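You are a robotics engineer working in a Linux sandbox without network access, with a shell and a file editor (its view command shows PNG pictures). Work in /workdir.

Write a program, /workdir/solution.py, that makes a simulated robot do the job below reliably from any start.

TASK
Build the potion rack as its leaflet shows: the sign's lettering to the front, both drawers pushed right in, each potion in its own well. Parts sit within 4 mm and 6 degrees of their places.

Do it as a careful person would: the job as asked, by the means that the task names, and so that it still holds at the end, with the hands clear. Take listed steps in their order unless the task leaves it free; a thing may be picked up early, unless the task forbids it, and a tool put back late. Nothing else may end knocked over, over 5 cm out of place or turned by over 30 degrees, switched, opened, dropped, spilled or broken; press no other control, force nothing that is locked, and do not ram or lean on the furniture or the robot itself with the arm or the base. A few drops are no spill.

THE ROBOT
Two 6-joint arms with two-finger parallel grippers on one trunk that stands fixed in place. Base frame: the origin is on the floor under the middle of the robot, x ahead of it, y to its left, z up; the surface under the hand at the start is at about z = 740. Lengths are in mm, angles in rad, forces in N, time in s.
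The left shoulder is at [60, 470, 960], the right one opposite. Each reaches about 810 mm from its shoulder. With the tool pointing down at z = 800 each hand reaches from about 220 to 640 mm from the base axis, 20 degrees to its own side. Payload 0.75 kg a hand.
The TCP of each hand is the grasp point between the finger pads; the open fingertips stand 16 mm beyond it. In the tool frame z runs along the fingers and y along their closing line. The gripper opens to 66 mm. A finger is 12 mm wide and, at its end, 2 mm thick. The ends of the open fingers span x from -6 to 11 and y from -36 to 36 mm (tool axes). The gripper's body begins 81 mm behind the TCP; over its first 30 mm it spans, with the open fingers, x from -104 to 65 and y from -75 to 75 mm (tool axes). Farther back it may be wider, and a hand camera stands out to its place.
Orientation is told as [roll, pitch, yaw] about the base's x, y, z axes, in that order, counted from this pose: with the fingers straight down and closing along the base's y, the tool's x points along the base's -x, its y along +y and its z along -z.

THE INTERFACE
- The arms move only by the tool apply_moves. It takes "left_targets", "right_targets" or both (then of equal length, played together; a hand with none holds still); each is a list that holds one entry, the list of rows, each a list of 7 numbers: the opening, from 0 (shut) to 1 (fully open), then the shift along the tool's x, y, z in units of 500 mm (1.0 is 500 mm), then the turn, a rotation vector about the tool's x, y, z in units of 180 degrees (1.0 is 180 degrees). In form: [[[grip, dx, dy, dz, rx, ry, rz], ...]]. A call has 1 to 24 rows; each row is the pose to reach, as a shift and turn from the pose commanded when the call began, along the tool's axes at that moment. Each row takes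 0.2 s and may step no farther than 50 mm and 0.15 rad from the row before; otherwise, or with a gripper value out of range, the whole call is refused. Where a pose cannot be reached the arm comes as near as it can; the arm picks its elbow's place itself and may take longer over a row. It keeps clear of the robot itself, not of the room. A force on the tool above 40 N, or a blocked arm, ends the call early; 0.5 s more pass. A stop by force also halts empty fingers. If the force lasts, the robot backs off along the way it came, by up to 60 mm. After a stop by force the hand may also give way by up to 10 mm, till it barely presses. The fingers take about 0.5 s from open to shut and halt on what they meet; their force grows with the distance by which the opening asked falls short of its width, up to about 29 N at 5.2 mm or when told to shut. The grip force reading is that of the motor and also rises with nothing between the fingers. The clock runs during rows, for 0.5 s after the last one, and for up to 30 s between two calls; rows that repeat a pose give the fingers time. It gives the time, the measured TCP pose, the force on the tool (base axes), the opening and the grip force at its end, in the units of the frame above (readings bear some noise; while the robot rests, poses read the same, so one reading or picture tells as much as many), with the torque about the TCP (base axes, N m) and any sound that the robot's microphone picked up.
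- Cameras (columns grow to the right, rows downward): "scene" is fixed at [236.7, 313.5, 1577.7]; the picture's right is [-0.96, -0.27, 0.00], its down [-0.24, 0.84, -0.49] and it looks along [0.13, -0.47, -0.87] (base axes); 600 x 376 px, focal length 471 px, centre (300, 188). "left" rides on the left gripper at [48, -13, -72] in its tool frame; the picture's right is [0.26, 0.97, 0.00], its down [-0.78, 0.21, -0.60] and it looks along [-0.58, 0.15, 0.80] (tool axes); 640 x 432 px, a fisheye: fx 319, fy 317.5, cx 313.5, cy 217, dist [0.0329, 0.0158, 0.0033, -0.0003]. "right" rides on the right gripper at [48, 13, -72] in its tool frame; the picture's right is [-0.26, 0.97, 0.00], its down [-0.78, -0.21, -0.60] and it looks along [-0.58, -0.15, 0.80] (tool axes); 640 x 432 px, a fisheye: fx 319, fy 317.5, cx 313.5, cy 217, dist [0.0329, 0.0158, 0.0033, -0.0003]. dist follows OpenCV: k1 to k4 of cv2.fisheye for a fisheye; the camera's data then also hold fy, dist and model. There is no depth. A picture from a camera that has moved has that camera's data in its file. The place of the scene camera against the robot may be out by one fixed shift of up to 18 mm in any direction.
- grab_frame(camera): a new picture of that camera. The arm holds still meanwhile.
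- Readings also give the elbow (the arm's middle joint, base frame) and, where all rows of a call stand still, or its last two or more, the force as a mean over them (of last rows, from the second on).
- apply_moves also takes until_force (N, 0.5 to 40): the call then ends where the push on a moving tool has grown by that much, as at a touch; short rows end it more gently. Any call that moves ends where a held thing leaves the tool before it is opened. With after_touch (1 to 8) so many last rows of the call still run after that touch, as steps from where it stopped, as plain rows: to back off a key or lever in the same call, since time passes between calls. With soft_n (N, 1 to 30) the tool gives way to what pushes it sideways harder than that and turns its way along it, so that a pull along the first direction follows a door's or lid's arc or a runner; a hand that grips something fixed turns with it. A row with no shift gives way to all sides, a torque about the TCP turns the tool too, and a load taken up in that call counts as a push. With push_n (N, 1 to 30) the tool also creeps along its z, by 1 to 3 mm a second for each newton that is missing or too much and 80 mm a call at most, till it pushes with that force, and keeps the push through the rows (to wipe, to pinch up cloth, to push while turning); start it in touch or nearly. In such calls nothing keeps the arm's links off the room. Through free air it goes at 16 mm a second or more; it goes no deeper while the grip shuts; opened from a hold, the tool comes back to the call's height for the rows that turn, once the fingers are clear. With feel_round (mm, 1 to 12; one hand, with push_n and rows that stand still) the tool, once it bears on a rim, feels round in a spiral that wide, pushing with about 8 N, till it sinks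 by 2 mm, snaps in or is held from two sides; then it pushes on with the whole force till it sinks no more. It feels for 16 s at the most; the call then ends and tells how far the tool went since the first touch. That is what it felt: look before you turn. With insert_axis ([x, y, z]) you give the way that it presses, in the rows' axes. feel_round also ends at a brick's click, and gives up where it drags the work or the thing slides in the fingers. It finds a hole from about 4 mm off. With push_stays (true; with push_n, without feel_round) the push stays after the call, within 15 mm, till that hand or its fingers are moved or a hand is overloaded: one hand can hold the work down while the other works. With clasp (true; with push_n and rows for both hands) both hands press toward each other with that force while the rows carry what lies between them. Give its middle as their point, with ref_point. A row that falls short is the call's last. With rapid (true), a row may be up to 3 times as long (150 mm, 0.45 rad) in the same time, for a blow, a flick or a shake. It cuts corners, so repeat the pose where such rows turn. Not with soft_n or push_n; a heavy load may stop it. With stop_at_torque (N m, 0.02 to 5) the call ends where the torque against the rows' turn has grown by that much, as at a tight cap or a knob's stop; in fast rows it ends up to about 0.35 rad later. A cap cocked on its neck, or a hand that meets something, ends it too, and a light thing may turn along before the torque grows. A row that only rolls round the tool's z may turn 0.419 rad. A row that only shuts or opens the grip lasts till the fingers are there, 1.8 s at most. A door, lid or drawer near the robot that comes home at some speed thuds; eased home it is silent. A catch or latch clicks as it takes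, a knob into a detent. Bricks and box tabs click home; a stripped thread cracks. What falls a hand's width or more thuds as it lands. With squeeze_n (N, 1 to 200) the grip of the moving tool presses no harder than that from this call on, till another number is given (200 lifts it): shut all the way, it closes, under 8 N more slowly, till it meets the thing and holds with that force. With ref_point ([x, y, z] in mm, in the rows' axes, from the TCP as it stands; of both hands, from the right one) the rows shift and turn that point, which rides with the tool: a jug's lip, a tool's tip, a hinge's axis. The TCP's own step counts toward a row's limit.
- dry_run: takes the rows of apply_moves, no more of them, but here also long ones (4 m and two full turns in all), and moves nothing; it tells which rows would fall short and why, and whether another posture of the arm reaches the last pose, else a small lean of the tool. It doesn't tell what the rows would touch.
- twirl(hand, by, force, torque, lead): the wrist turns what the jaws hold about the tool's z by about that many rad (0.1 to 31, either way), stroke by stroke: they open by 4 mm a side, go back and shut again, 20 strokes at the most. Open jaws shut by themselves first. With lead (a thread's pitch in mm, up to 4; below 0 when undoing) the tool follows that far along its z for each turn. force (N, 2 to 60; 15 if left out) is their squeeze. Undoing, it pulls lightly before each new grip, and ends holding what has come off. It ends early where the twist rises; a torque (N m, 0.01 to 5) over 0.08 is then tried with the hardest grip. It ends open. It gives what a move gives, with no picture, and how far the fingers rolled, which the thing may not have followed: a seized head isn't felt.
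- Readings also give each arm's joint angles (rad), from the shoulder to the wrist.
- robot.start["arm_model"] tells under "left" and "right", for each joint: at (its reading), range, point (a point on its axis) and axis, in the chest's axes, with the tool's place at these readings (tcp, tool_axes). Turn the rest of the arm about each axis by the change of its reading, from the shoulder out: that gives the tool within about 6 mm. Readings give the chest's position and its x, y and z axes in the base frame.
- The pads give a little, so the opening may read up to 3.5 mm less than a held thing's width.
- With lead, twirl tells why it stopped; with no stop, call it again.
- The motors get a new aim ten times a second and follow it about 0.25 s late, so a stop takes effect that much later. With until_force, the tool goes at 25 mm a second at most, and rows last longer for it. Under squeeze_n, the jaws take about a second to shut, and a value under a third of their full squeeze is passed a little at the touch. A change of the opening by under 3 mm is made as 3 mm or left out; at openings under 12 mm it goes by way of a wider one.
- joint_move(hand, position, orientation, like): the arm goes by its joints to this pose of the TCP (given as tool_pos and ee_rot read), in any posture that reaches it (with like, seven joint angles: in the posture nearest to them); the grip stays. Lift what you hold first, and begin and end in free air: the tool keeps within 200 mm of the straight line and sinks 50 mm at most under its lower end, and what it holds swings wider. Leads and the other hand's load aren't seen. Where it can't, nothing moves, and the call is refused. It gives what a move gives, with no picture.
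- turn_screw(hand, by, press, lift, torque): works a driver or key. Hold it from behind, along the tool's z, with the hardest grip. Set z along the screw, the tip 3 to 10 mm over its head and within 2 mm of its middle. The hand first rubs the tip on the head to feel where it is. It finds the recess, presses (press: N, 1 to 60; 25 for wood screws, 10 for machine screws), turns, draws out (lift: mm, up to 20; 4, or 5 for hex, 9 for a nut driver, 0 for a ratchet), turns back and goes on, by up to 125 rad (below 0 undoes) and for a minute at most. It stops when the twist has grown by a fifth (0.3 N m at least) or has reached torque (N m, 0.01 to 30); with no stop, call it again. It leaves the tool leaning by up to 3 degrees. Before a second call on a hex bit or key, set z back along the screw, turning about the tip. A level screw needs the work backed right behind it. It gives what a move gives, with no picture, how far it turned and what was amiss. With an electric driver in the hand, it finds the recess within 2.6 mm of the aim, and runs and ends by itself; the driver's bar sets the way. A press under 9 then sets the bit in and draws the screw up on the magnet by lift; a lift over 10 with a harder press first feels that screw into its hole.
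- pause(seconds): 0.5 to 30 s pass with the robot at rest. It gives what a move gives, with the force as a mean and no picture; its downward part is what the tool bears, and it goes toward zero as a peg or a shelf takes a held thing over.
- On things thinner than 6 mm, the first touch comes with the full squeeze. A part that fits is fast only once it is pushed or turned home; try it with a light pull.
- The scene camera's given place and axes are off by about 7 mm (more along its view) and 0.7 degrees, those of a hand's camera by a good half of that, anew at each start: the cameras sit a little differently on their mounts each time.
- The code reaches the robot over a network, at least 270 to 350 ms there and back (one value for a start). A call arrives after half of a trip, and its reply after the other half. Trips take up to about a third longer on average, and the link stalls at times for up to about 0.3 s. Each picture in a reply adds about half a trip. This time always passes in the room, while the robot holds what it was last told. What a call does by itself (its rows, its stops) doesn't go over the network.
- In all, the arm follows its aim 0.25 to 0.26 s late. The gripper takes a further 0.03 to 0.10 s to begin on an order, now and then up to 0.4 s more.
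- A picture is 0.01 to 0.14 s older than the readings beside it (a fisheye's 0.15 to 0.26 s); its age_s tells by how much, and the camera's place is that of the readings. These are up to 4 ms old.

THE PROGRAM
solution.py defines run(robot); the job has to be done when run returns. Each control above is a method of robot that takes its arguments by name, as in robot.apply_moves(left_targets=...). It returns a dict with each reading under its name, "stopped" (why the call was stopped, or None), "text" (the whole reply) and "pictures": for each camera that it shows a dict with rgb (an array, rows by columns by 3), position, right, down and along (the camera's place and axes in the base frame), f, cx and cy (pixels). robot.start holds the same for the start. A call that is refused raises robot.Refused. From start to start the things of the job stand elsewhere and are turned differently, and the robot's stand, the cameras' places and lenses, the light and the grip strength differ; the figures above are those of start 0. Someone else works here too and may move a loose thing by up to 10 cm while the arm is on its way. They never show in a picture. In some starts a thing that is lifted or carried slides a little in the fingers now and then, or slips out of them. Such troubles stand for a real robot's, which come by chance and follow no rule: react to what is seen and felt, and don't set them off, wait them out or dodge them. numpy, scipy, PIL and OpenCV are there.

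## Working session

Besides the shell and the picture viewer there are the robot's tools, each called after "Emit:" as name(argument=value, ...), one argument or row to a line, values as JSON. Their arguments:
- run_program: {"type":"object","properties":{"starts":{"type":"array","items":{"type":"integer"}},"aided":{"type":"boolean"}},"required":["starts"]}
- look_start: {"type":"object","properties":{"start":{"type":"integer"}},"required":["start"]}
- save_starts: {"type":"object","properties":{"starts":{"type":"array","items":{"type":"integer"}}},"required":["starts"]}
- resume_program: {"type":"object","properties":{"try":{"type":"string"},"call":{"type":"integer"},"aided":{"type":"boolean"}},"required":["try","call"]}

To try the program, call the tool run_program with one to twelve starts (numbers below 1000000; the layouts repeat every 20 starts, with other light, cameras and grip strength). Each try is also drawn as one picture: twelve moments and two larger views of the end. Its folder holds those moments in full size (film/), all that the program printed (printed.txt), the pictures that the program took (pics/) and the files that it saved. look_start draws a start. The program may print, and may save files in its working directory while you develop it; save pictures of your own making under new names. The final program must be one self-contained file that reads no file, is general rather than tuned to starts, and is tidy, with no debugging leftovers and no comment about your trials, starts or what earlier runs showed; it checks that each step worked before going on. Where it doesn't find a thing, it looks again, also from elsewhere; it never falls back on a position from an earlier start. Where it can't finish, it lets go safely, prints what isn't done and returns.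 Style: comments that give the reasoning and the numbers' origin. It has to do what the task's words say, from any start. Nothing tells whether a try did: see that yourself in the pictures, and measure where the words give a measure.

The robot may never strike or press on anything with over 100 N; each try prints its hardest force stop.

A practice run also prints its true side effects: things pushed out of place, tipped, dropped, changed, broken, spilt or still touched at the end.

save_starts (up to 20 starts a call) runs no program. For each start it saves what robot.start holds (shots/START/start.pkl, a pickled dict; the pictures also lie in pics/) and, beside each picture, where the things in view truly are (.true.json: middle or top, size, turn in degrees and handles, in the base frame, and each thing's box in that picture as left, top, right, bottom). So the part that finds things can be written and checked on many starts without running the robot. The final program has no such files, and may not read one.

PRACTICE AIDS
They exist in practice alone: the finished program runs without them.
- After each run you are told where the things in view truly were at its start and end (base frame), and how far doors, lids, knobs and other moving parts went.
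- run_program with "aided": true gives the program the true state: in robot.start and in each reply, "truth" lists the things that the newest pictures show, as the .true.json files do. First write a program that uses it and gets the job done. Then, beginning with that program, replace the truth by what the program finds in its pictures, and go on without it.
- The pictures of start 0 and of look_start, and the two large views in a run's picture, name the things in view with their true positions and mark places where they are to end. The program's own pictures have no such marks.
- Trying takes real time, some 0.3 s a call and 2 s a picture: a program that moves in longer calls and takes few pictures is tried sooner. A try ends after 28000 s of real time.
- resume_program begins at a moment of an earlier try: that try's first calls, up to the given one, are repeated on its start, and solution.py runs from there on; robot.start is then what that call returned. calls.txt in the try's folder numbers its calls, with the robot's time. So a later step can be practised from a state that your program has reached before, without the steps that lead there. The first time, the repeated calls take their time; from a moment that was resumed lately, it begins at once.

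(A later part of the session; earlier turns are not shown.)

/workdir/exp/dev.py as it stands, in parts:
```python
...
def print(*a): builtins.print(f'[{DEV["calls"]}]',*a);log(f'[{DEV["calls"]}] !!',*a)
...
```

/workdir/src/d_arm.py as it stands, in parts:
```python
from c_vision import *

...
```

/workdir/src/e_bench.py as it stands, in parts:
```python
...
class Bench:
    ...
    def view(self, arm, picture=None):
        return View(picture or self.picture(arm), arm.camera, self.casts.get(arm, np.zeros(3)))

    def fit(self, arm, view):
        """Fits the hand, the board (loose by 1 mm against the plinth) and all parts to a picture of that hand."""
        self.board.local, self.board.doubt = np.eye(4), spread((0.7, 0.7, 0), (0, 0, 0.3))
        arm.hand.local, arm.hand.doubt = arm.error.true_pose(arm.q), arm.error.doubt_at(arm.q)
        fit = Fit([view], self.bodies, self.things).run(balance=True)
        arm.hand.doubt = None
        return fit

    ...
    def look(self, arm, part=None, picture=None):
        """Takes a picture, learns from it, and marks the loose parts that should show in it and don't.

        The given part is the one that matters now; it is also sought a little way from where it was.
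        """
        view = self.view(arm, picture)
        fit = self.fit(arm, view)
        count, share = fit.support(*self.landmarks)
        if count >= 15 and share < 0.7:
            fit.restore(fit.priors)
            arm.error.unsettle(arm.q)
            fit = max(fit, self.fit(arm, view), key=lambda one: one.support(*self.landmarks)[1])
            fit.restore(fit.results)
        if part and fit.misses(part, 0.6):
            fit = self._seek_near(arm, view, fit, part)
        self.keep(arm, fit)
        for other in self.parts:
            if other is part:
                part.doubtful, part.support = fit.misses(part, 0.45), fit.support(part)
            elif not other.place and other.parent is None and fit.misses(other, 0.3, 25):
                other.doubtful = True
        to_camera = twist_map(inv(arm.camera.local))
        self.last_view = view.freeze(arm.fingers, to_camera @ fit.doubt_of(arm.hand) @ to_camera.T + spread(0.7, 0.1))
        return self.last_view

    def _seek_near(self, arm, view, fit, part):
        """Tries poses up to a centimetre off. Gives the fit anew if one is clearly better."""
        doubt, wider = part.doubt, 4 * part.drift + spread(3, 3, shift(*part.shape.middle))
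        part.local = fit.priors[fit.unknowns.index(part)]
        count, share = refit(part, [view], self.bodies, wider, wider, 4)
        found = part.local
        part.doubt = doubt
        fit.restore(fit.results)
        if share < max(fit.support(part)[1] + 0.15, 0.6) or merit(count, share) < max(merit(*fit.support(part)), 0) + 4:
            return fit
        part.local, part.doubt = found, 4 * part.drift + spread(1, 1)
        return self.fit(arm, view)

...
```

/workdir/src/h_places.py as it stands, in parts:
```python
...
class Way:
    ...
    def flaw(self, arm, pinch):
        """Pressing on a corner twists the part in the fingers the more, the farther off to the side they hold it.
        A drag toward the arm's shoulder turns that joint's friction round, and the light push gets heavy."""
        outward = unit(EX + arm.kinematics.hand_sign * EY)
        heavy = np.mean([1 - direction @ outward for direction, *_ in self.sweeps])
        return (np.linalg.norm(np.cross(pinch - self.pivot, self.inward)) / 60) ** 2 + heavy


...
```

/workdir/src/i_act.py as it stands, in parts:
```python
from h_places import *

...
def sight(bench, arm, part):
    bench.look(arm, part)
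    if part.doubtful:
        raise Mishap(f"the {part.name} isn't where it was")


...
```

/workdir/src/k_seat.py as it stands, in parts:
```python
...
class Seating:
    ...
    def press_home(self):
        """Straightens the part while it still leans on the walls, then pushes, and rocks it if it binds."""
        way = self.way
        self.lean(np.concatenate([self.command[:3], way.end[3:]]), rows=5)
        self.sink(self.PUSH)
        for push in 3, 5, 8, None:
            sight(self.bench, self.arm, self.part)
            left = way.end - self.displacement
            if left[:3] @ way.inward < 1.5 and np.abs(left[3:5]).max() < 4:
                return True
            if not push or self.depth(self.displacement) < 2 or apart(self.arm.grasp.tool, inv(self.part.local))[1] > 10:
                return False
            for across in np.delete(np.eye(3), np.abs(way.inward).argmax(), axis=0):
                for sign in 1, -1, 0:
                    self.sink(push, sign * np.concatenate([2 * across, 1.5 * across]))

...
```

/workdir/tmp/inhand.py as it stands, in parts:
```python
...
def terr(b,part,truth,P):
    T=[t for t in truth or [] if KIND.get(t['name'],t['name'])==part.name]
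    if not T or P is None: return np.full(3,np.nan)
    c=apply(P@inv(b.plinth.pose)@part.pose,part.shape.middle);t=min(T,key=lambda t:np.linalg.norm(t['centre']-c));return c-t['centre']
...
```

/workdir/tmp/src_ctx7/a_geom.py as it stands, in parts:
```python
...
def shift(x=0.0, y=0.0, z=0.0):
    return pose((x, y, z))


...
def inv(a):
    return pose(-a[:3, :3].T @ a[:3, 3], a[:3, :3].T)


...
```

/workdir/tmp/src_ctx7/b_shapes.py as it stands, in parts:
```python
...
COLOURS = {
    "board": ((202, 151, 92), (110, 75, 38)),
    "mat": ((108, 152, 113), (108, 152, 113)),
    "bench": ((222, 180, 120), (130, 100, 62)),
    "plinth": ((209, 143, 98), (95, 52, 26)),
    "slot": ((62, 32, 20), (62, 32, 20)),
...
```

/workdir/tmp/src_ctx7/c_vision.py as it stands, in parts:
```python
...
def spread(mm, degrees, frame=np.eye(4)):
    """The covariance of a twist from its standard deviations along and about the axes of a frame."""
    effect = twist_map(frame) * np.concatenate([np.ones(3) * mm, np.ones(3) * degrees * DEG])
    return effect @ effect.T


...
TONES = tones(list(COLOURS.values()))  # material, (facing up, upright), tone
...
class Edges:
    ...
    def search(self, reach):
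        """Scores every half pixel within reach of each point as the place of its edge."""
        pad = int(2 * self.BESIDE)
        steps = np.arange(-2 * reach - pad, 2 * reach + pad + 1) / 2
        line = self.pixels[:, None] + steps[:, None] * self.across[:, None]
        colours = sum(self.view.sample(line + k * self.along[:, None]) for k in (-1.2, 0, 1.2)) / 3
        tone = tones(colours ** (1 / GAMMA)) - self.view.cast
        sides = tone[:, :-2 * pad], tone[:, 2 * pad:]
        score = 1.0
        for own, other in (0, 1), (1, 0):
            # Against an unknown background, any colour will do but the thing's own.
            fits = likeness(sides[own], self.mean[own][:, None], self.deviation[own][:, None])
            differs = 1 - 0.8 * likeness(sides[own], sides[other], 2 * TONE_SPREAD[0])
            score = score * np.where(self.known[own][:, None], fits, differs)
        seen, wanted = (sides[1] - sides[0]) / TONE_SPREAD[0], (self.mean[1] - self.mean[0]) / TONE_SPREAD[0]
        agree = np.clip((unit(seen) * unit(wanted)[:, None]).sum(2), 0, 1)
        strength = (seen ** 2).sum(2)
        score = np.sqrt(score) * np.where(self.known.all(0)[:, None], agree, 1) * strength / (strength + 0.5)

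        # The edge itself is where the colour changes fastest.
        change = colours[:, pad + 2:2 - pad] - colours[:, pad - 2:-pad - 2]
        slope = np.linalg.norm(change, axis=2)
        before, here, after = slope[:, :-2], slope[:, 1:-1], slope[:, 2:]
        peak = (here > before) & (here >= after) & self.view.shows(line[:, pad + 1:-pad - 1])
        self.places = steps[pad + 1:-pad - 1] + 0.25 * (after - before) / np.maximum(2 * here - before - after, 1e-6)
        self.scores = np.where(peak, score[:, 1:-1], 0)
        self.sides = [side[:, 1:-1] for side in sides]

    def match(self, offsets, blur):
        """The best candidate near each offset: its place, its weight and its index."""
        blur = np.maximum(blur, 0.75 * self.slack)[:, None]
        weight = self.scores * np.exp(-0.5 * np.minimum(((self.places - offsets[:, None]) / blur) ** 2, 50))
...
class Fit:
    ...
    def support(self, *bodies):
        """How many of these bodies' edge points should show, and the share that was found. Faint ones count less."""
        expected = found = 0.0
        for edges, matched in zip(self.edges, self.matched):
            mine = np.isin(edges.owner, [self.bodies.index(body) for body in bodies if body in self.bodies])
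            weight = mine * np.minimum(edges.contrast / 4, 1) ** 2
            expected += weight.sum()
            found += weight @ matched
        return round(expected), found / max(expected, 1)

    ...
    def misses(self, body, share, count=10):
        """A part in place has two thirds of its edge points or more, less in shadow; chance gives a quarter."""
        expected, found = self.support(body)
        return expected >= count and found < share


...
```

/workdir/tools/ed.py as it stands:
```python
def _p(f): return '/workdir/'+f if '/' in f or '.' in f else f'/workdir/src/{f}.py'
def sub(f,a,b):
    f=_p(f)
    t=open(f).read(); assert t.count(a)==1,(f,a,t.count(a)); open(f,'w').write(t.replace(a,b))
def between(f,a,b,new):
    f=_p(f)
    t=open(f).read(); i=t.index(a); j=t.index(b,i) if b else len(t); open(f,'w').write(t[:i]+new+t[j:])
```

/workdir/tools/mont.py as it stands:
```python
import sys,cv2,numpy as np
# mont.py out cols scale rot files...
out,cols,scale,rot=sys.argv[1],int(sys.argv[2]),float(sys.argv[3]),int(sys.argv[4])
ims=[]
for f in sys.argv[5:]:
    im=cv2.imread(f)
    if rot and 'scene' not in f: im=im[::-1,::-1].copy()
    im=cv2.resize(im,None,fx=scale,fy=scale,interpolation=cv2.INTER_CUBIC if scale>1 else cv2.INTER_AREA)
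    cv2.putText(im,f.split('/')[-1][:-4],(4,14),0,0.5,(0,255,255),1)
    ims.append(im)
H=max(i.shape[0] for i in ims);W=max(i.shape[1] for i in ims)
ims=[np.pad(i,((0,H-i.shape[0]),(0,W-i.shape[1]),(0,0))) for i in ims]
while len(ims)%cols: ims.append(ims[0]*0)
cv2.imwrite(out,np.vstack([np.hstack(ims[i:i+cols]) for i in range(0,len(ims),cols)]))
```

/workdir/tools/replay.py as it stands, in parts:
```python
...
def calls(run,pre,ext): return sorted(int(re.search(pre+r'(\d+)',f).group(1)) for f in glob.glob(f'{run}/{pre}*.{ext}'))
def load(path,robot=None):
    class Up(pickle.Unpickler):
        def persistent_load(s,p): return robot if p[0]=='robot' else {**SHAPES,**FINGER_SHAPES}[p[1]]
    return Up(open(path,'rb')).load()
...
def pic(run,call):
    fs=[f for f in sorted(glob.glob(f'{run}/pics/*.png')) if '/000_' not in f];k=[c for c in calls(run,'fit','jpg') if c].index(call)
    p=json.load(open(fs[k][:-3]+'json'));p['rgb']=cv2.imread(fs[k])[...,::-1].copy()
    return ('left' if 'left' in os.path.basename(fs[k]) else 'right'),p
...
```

```bash
cd /workdir && ./py tools/mont.py tmp/m.png 2 0.9 0 runs/028_start134/fit0264.jpg runs/028_start134/fit0269.jpg runs/028_start112/fit0358.jpg runs/028_start112/fit0465.jpg; grep -A14 "^\[358\] find_missing" runs/028_start112/log.txt | cut -c1-160
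```

```text
[358] find_missing ['drawer']
   look360 r marks=823,0.84 hand[-0.7  0.7 -0.6  0.1 -0.   0. ] drawer:42,0.45 divider:18,0.45
   look362 r marks=987,0.84 hand[ 0.8  1.9  0.1  0.1 -0.1 -0. ] divider:31,0.28
   seek drawer (True, 170) False  2s
   look365 l marks=855,0.84 hand[ 0.1 -0.7  0.2 -0.2 -0.1 -0.1] divider:15,0.32
   seek drawer (True, 170) True [-19.3 -33.9  19.6  -0.2  -0.4  -0. ] err[ 0.6  0.2 -0.4] 5s
   sits right drawer True [ 0.2 -0.9 -0.4 -0.2 -0.4 -0. ]
   look367 l marks=711,0.90 hand[ 0.9 -0.4  0.5  0.   0.   0.1]
   refit drawer 2 views 102,0.74 moved[-0.4  0.4  0.3  0.9  0.2 -0.5] err[ 0.5  0.1 -0.2] 1s
   sits right drawer True [-0.1 -0.6 -0.2  1.2  0.2 -0.2]
[367] settle_in right drawer [-0.1 -0.6 -0.2  1.2  0.2 -0.2]
== checkpoint 367
[367] pick_up green potion R 0.2 p[ 0 0 21] z[ -1 -2 -10] cam[-5 -8 3] str372
   look371 r marks=333,0.92 hand[-0.5 -0.2 -0.5  0.   0.  -0. ] green potion=54,0.98 at[-125.8 -191.3    0.4   -0.     0.     1.2] err[-0.7 -0.3  0.4]
   look373 r marks=133,0.99 hand[ 0.   0.3 -0.   0.   0.  -0. ] green potion=75,0.77 at[-125.7 -191.     0.3    0.2    0.1    0.4] err[-0.7 -0.1  0.3]
```

View /workdir/tmp/m.png

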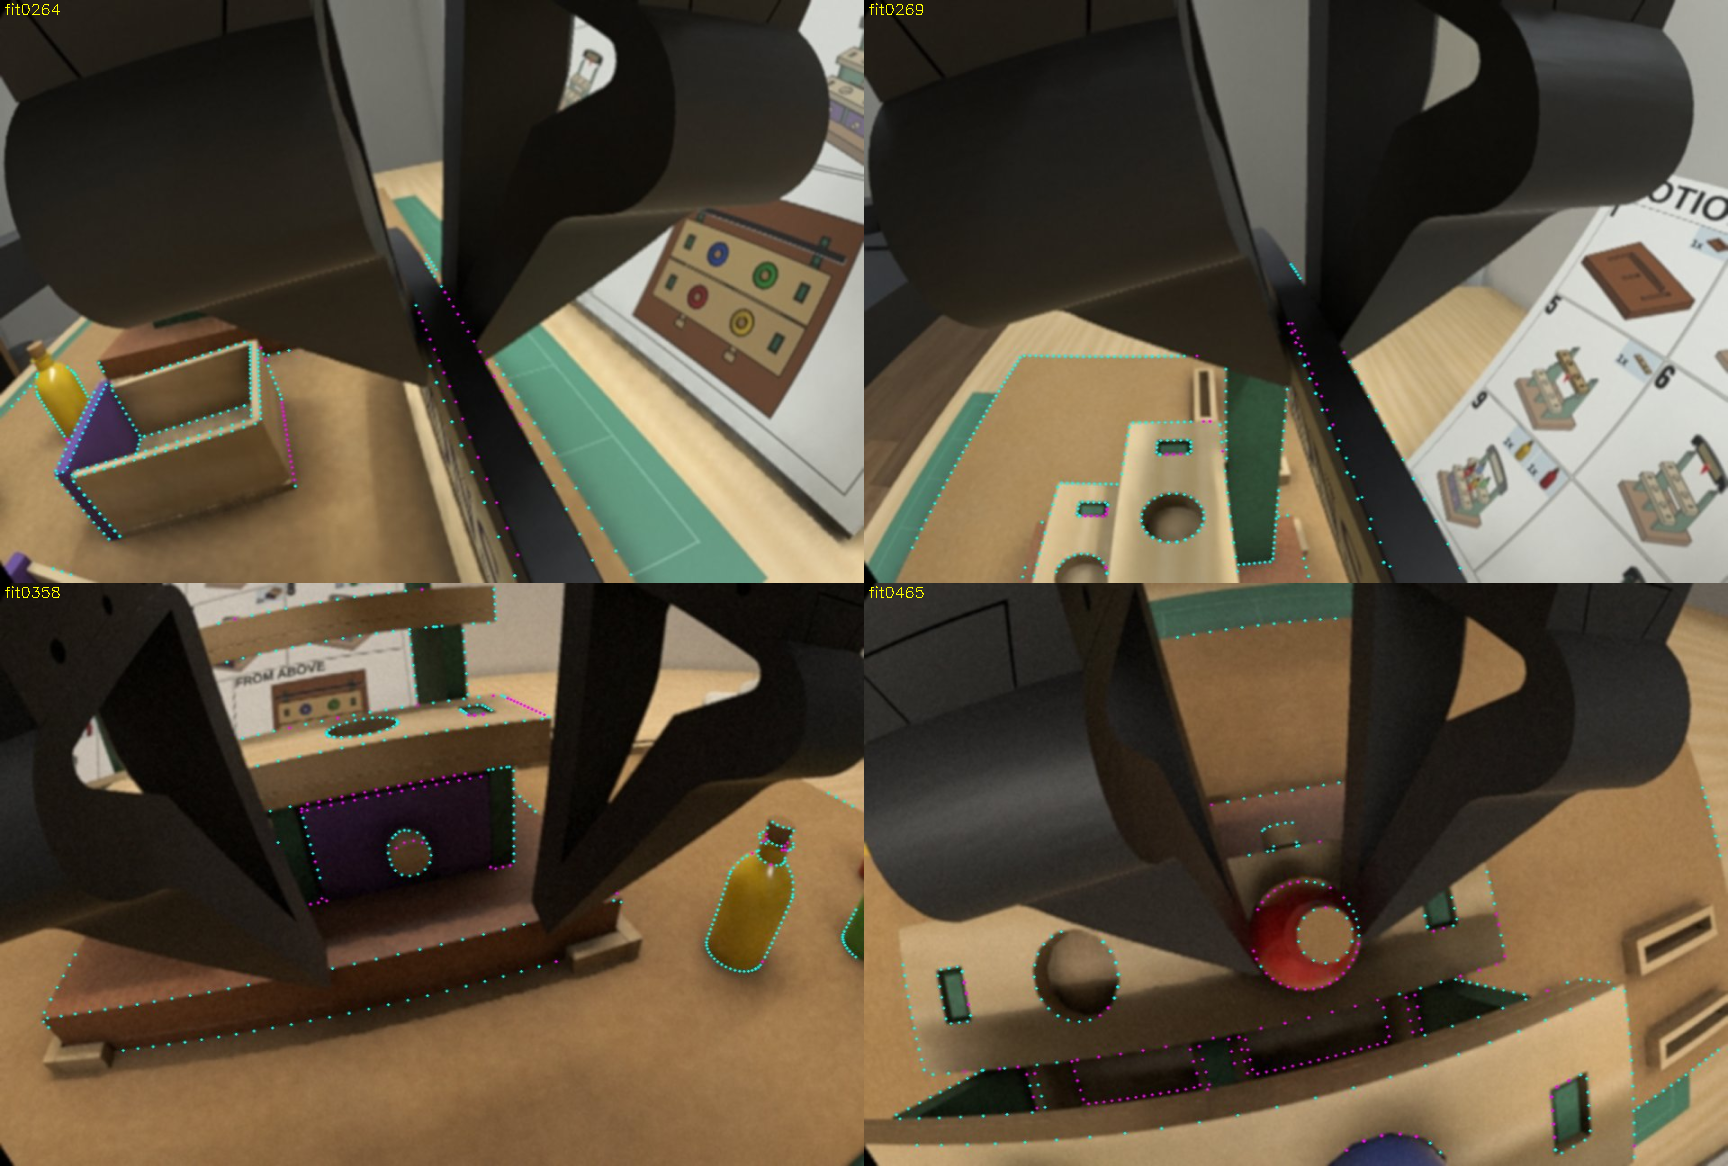

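```bash
cd /workdir && cat > tmp/dark.py <<'E'
import sys;sys.path.insert(0,'/workdir/tmp')
from inhand import *
rows=[]
for run in sys.argv[1:]:
    for n in calls(run,'snap','pkl')[::3]:
        b,truth,P=load(f'{run}/snap{n}.pkl');name,p=pic(run,n);arm=b.arms[name=='right'];part=arm.held
        f=b.fit(arm,b.view(arm,p))
        for e,m in zip(f.edges,f.matched):
            mid=e.sides[0].shape[1]//2
            br=np.maximum(e.sides[0][:,mid,0],e.sides[1][:,mid,0]);ex=np.where(e.known,e.mean[...,0],0).max(0)
            rows.append(np.column_stack([br,ex,m,np.minimum(e.contrast/4,1)**2]))
r=np.vstack(rows)
print('brighter side (grey)');
for lo,hi in zip([0,20,30,40,50,60,80,100,130],[20,30,40,50,60,80,100,130,300]):
    k=(np.exp(r[:,0])-10>=lo)&(np.exp(r[:,0])-10<hi);print(lo,hi,int(r[k,3].sum()),round((r[k,2]*r[k,3]).sum()/max(r[k,3].sum(),1),2))
print('darker than expected by')
for lo in np.arange(-0.4,1.8,0.2):
    k=(r[:,1]-r[:,0]>=lo)&(r[:,1]-r[:,0]<lo+0.2);print(round(lo,1),int(r[k,3].sum()),round((r[k,2]*r[k,3]).sum()/max(r[k,3].sum(),1),2))
print({n:np.exp(TONES[i,:,0]).round().tolist() for i,n in enumerate(COLOURS)})
E
./py tmp/dark.py runs/028_start112 runs/028_start134 runs/028_start156
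```

```text
brighter side (grey)
0 20 208 0.2
20 30 316 0.3
30 40 331 0.44
40 50 475 0.6
50 60 485 0.63
60 80 1371 0.67
80 100 2234 0.8
100 130 3418 0.89
130 300 15519 0.93
darker than expected by
-0.4 2606 0.92
-0.2 7123 0.94
0.0 5267 0.93
0.2 2665 0.87
0.4 1538 0.76
0.6 1058 0.59
0.8 508 0.46
1.0 298 0.28
1.2 177 0.07
1.4 153 0.01
1.6 97 0.0
{'board': [152.0, 79.0], 'mat': [133.0, 133.0], 'bench': [179.0, 104.0], 'plinth': [154.0, 62.0], 'slot': [45.0, 45.0], 'green': [113.0, 65.0], 'wood': [204.0, 102.0], 'floor': [159.0, 102.0], 'hole': [63.0, 63.0], 'well': [125.0, 125.0], 'purple': [153.0, 72.0], 'sign': [107.0, 44.0], 'label': [162.0, 115.0], 'cork': [166.0, 107.0], 'red potion': [81.0, 62.0], 'yellow potion': [123.0, 88.0], 'green potion': [93.0, 67.0], 'blue potion': [113.0, 86.0], 'black': [52.0, 42.0]}
```

```bash
cd /workdir && ./py - <<'E'
from ed import *
sub('c_vision','''        self.sides = [side[:, 1:-1] for side in sides]
''','''        self.sides = [side[:, 1:-1] for side in sides]
        # Where the picture is less than half as bright as expected, the shadow swallows most edges.
        shade = self.mean[..., 0].max(0) - np.maximum(*(side[:, side.shape[1] // 2, 0] for side in sides))
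        self.lit = np.clip((1.1 - shade) / 0.6, 0.15, 1)
''')
sub('c_vision','''            weight = mine * np.minimum(edges.contrast / 4, 1) ** 2
''','''            weight = mine * np.minimum(edges.contrast / 4, 1) ** 2 * np.where(matched, 1, edges.lit)
''')
between('e_bench','''        """Tries poses up to a centimetre off.''','''        part.local = fit.priors[fit.unknowns.index(part)]''','''        """Tries poses up to a centimetre off, in the fingers only along the pads. Gives the fit anew if one is clearly better."""
        slack = spread((3, 0, 3), 0, inv(part.local)) if part.parent is arm.hand else spread(3, 3, shift(*part.shape.middle))
        doubt, wider = part.doubt, 6 * part.drift + slack
''')
sub('e_bench','''        part.local, part.doubt = found, 4 * part.drift + spread(1, 1)
''','''        part.local, part.doubt = found, part.drift + slack / 9
''')
sub('e_bench','''        if part and fit.misses(part, 0.6):''','''        if part and fit.misses(part, 0.75):''')
sub('h_places','self.inward)) / 60) ** 2','self.inward)) / 40) ** 2')
between('k_seat','        for push in 3, 5, 8, None:','            if not push or','''        # The pictures can be out by a millimetre or two, so a part that won't budge is given that much more.
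        for push, near_enough in (3, 1.5), (5, 2.2), (8, 2.6), (None, 2.6):
            sight(self.bench, self.arm, self.part)
            left = way.end - self.displacement
            if left[:3] @ way.inward < near_enough and np.abs(left[3:5]).max() < 4:
                return True
''')
E
cat > tmp/snaps.py <<'E'
import sys;sys.path.insert(0,'/workdir/tmp')
from inhand import *
out=collections.defaultdict(list)
for run in sys.argv[1:]:
    for n in calls(run,'snap','pkl'):
        b,truth,P=load(f'{run}/snap{n}.pkl');name,p=pic(run,n);arm=b.arms[name=='right'];part=arm.held
        if part is None: continue
        e0=terr(b,part,truth,P);b.look(arm,part,p);e=terr(b,part,truth,P)
        out[part.kind].append([*e,part.support[1]])
        if (np.linalg.norm(e)>2.6 and np.linalg.norm(e)>np.linalg.norm(e0)-0.5 and np.linalg.norm(e-e0)>0.8) or part.support[1]<0.56 or (np.linalg.norm(e0)>3 and np.linalg.norm(e-e0)>2): print(run[-8:],n,part.name,'%d,%.2f'%part.support,e0,'->',e)
for k,v in out.items():
    v=np.array(v);print(k,len(v),'mean',np.nanmean(v[:,:3],0).round(2).tolist(),'p90',np.nanpercentile(np.abs(v[:,:3]),90,axis=0),'share',np.percentile(v[:,3],[0,3,10,50]).round(2).tolist())
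E
(./py tmp/snaps.py runs/028_start112 runs/028_start134 > tmp/o1.txt 2>&1 &  ./py tmp/snaps.py runs/028_start128 runs/028_start156 > tmp/o2.txt 2>&1; wait); cat tmp/o1.txt tmp/o2.txt
```

```text
start112 391 green potion 39,0.79 [0.3 0.6 1.1] -> [-1.5  1.  -2.4]
start134 315 sign 23,0.88 [ 5.1  2.4 -5.7] -> [ 5.3  3.2 -5.8]
start134 567 red potion 75,0.71 [-4.1  0.2  2.1] -> [-1.8  0.1  0.9]
start134 614 yellow potion 42,0.82 [-0.   0.9  1.5] -> [0.7 0.3 3.2]
start134 620 yellow potion 44,0.80 [-0.3 -1.1  1.5] -> [ 0.5 -1.2  2.8]
side 26 mean [0.12, 0.18, 0.37] p90 [0.7 1.  1. ] share [0.78, 0.79, 0.81, 0.88]
divider 16 mean [0.13, 0.04, 0.24] p90 [1.3 0.8 1.1] share [0.78, 0.8, 0.83, 0.91]
tread 22 mean [-0.29, -0.11, 0.6] p90 [0.9 1.3 0.9] share [0.8, 0.81, 0.86, 0.91]
sign 25 mean [2.19, 0.68, -2.4] p90 [5.  2.7 5.9] share [0.67, 0.68, 0.71, 0.81]
drawer 20 mean [-0.0, -0.66, 0.36] p90 [1.  1.3 0.9] share [0.77, 0.78, 0.78, 0.97]
potion 52 mean [-0.04, -0.25, 1.09] p90 [1.  1.2 2. ] share [0.56, 0.57, 0.63, 0.73]
start128 33 side 45,0.99 [-1.8  0.1  2.8] -> [-0.5  0.3  1.2]
start128 54 side 55,0.96 [-4.5 -0.9 -0.7] -> [ 0.3 -0.6 -0.1]
start128 65 side 45,0.95 [-6.8 -1.2 -0.5] -> [ 0.6 -0.9 -0.6]
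start128 129 side 60,0.89 [ 5.3 -3.7  8.1] -> [ 2.1 -1.6  3.8]
start128 132 side 60,0.90 [-2.9  0.6  0.9] -> [ 1.  -0.9  3.5]
start128 475 green potion 60,0.91 [ 2.4 -3.2 -0.7] -> [ 1.2 -1.6  1. ]
start128 560 yellow potion 31,0.55 [ 1.6 -0.1  2. ] -> [0.6 0.1 2.2]
start128 562 yellow potion 27,0.56 [0.1 0.5 1.8] -> [0.2 0.4 1.7]
start128 571 yellow potion 27,0.45 [0.3 0.2 1.6] -> [ 0.8 -0.2  1.4]
start128 577 yellow potion 24,0.54 [1.  0.1 1.5] -> [1.3 0.  1.7]
start128 586 yellow potion 25,0.52 [ 0.4 -0.5  1.3] -> [0.8 0.1 1.2]
start128 589 yellow potion 24,0.50 [1.4 0.8 1.2] -> [0.8 0.6 1.1]
start156 22 side 52,0.94 [-1.4 -2.2  2.9] -> [-0.8 -0.8  0.6]
start156 322 drawer 194,0.88 [ 1.9 -1.5 -1.2] -> [ 1.7 -2.1  0.6]
side 35 mean [0.23, 0.06, 0.45] p90 [1.  1.3 1.4] share [0.67, 0.76, 0.81, 0.92]
divider 13 mean [-0.14, 0.28, 0.69] p90 [0.6 0.9 1.2] share [0.84, 0.84, 0.86, 0.93]
tread 20 mean [0.14, -0.02, 0.69] p90 [0.9 1.1 1.1] share [0.64, 0.69, 0.78, 0.94]
sign 10 mean [-0.04, -0.28, -0.03] p90 [0.7 0.9 1.3] share [0.66, 0.66, 0.68, 0.77]
drawer 20 mean [0.39, -0.13, -0.18] p90 [1.7 0.9 1. ] share [0.88, 0.9, 0.93, 0.97]
potion 53 mean [0.19, -0.09, 1.02] p90 [1.  1.1 1.8] share [0.45, 0.51, 0.57, 0.77]
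```

```bash
cd /workdir && wc -l src/*.py exp/*.py && ls runs | tail -20
```

```text
   141 src/a_geom.py
   246 src/b_shapes.py
   382 src/c_vision.py
   196 src/d_arm.py
   164 src/e_bench.py
   181 src/f_plan.py
   191 src/g_route.py
   114 src/h_places.py
   148 src/i_act.py
   209 src/j_find.py
   158 src/k_seat.py
   143 src/l_stock.py
   138 src/m_job.py
    11 exp/all1.py
    19 exp/ctl.py
   150 exp/dev.py
     6 exp/one.py
    12 exp/plates.py
    20 exp/probe.py
    37 exp/side1.py
    13 exp/signlook.py
     3 exp/snap.py
    13 exp/survey.py
     6 exp/trace.py
  2701 total
022_start9
023_start0
023_start11
024_start23
024_start24
024_start26
024_start33
025_start23
025_start24
025_start33
026_start24
026_start26
026_start33
027_start24
027_start26
027_start33
028_start112
028_start128
028_start134
028_start156
```

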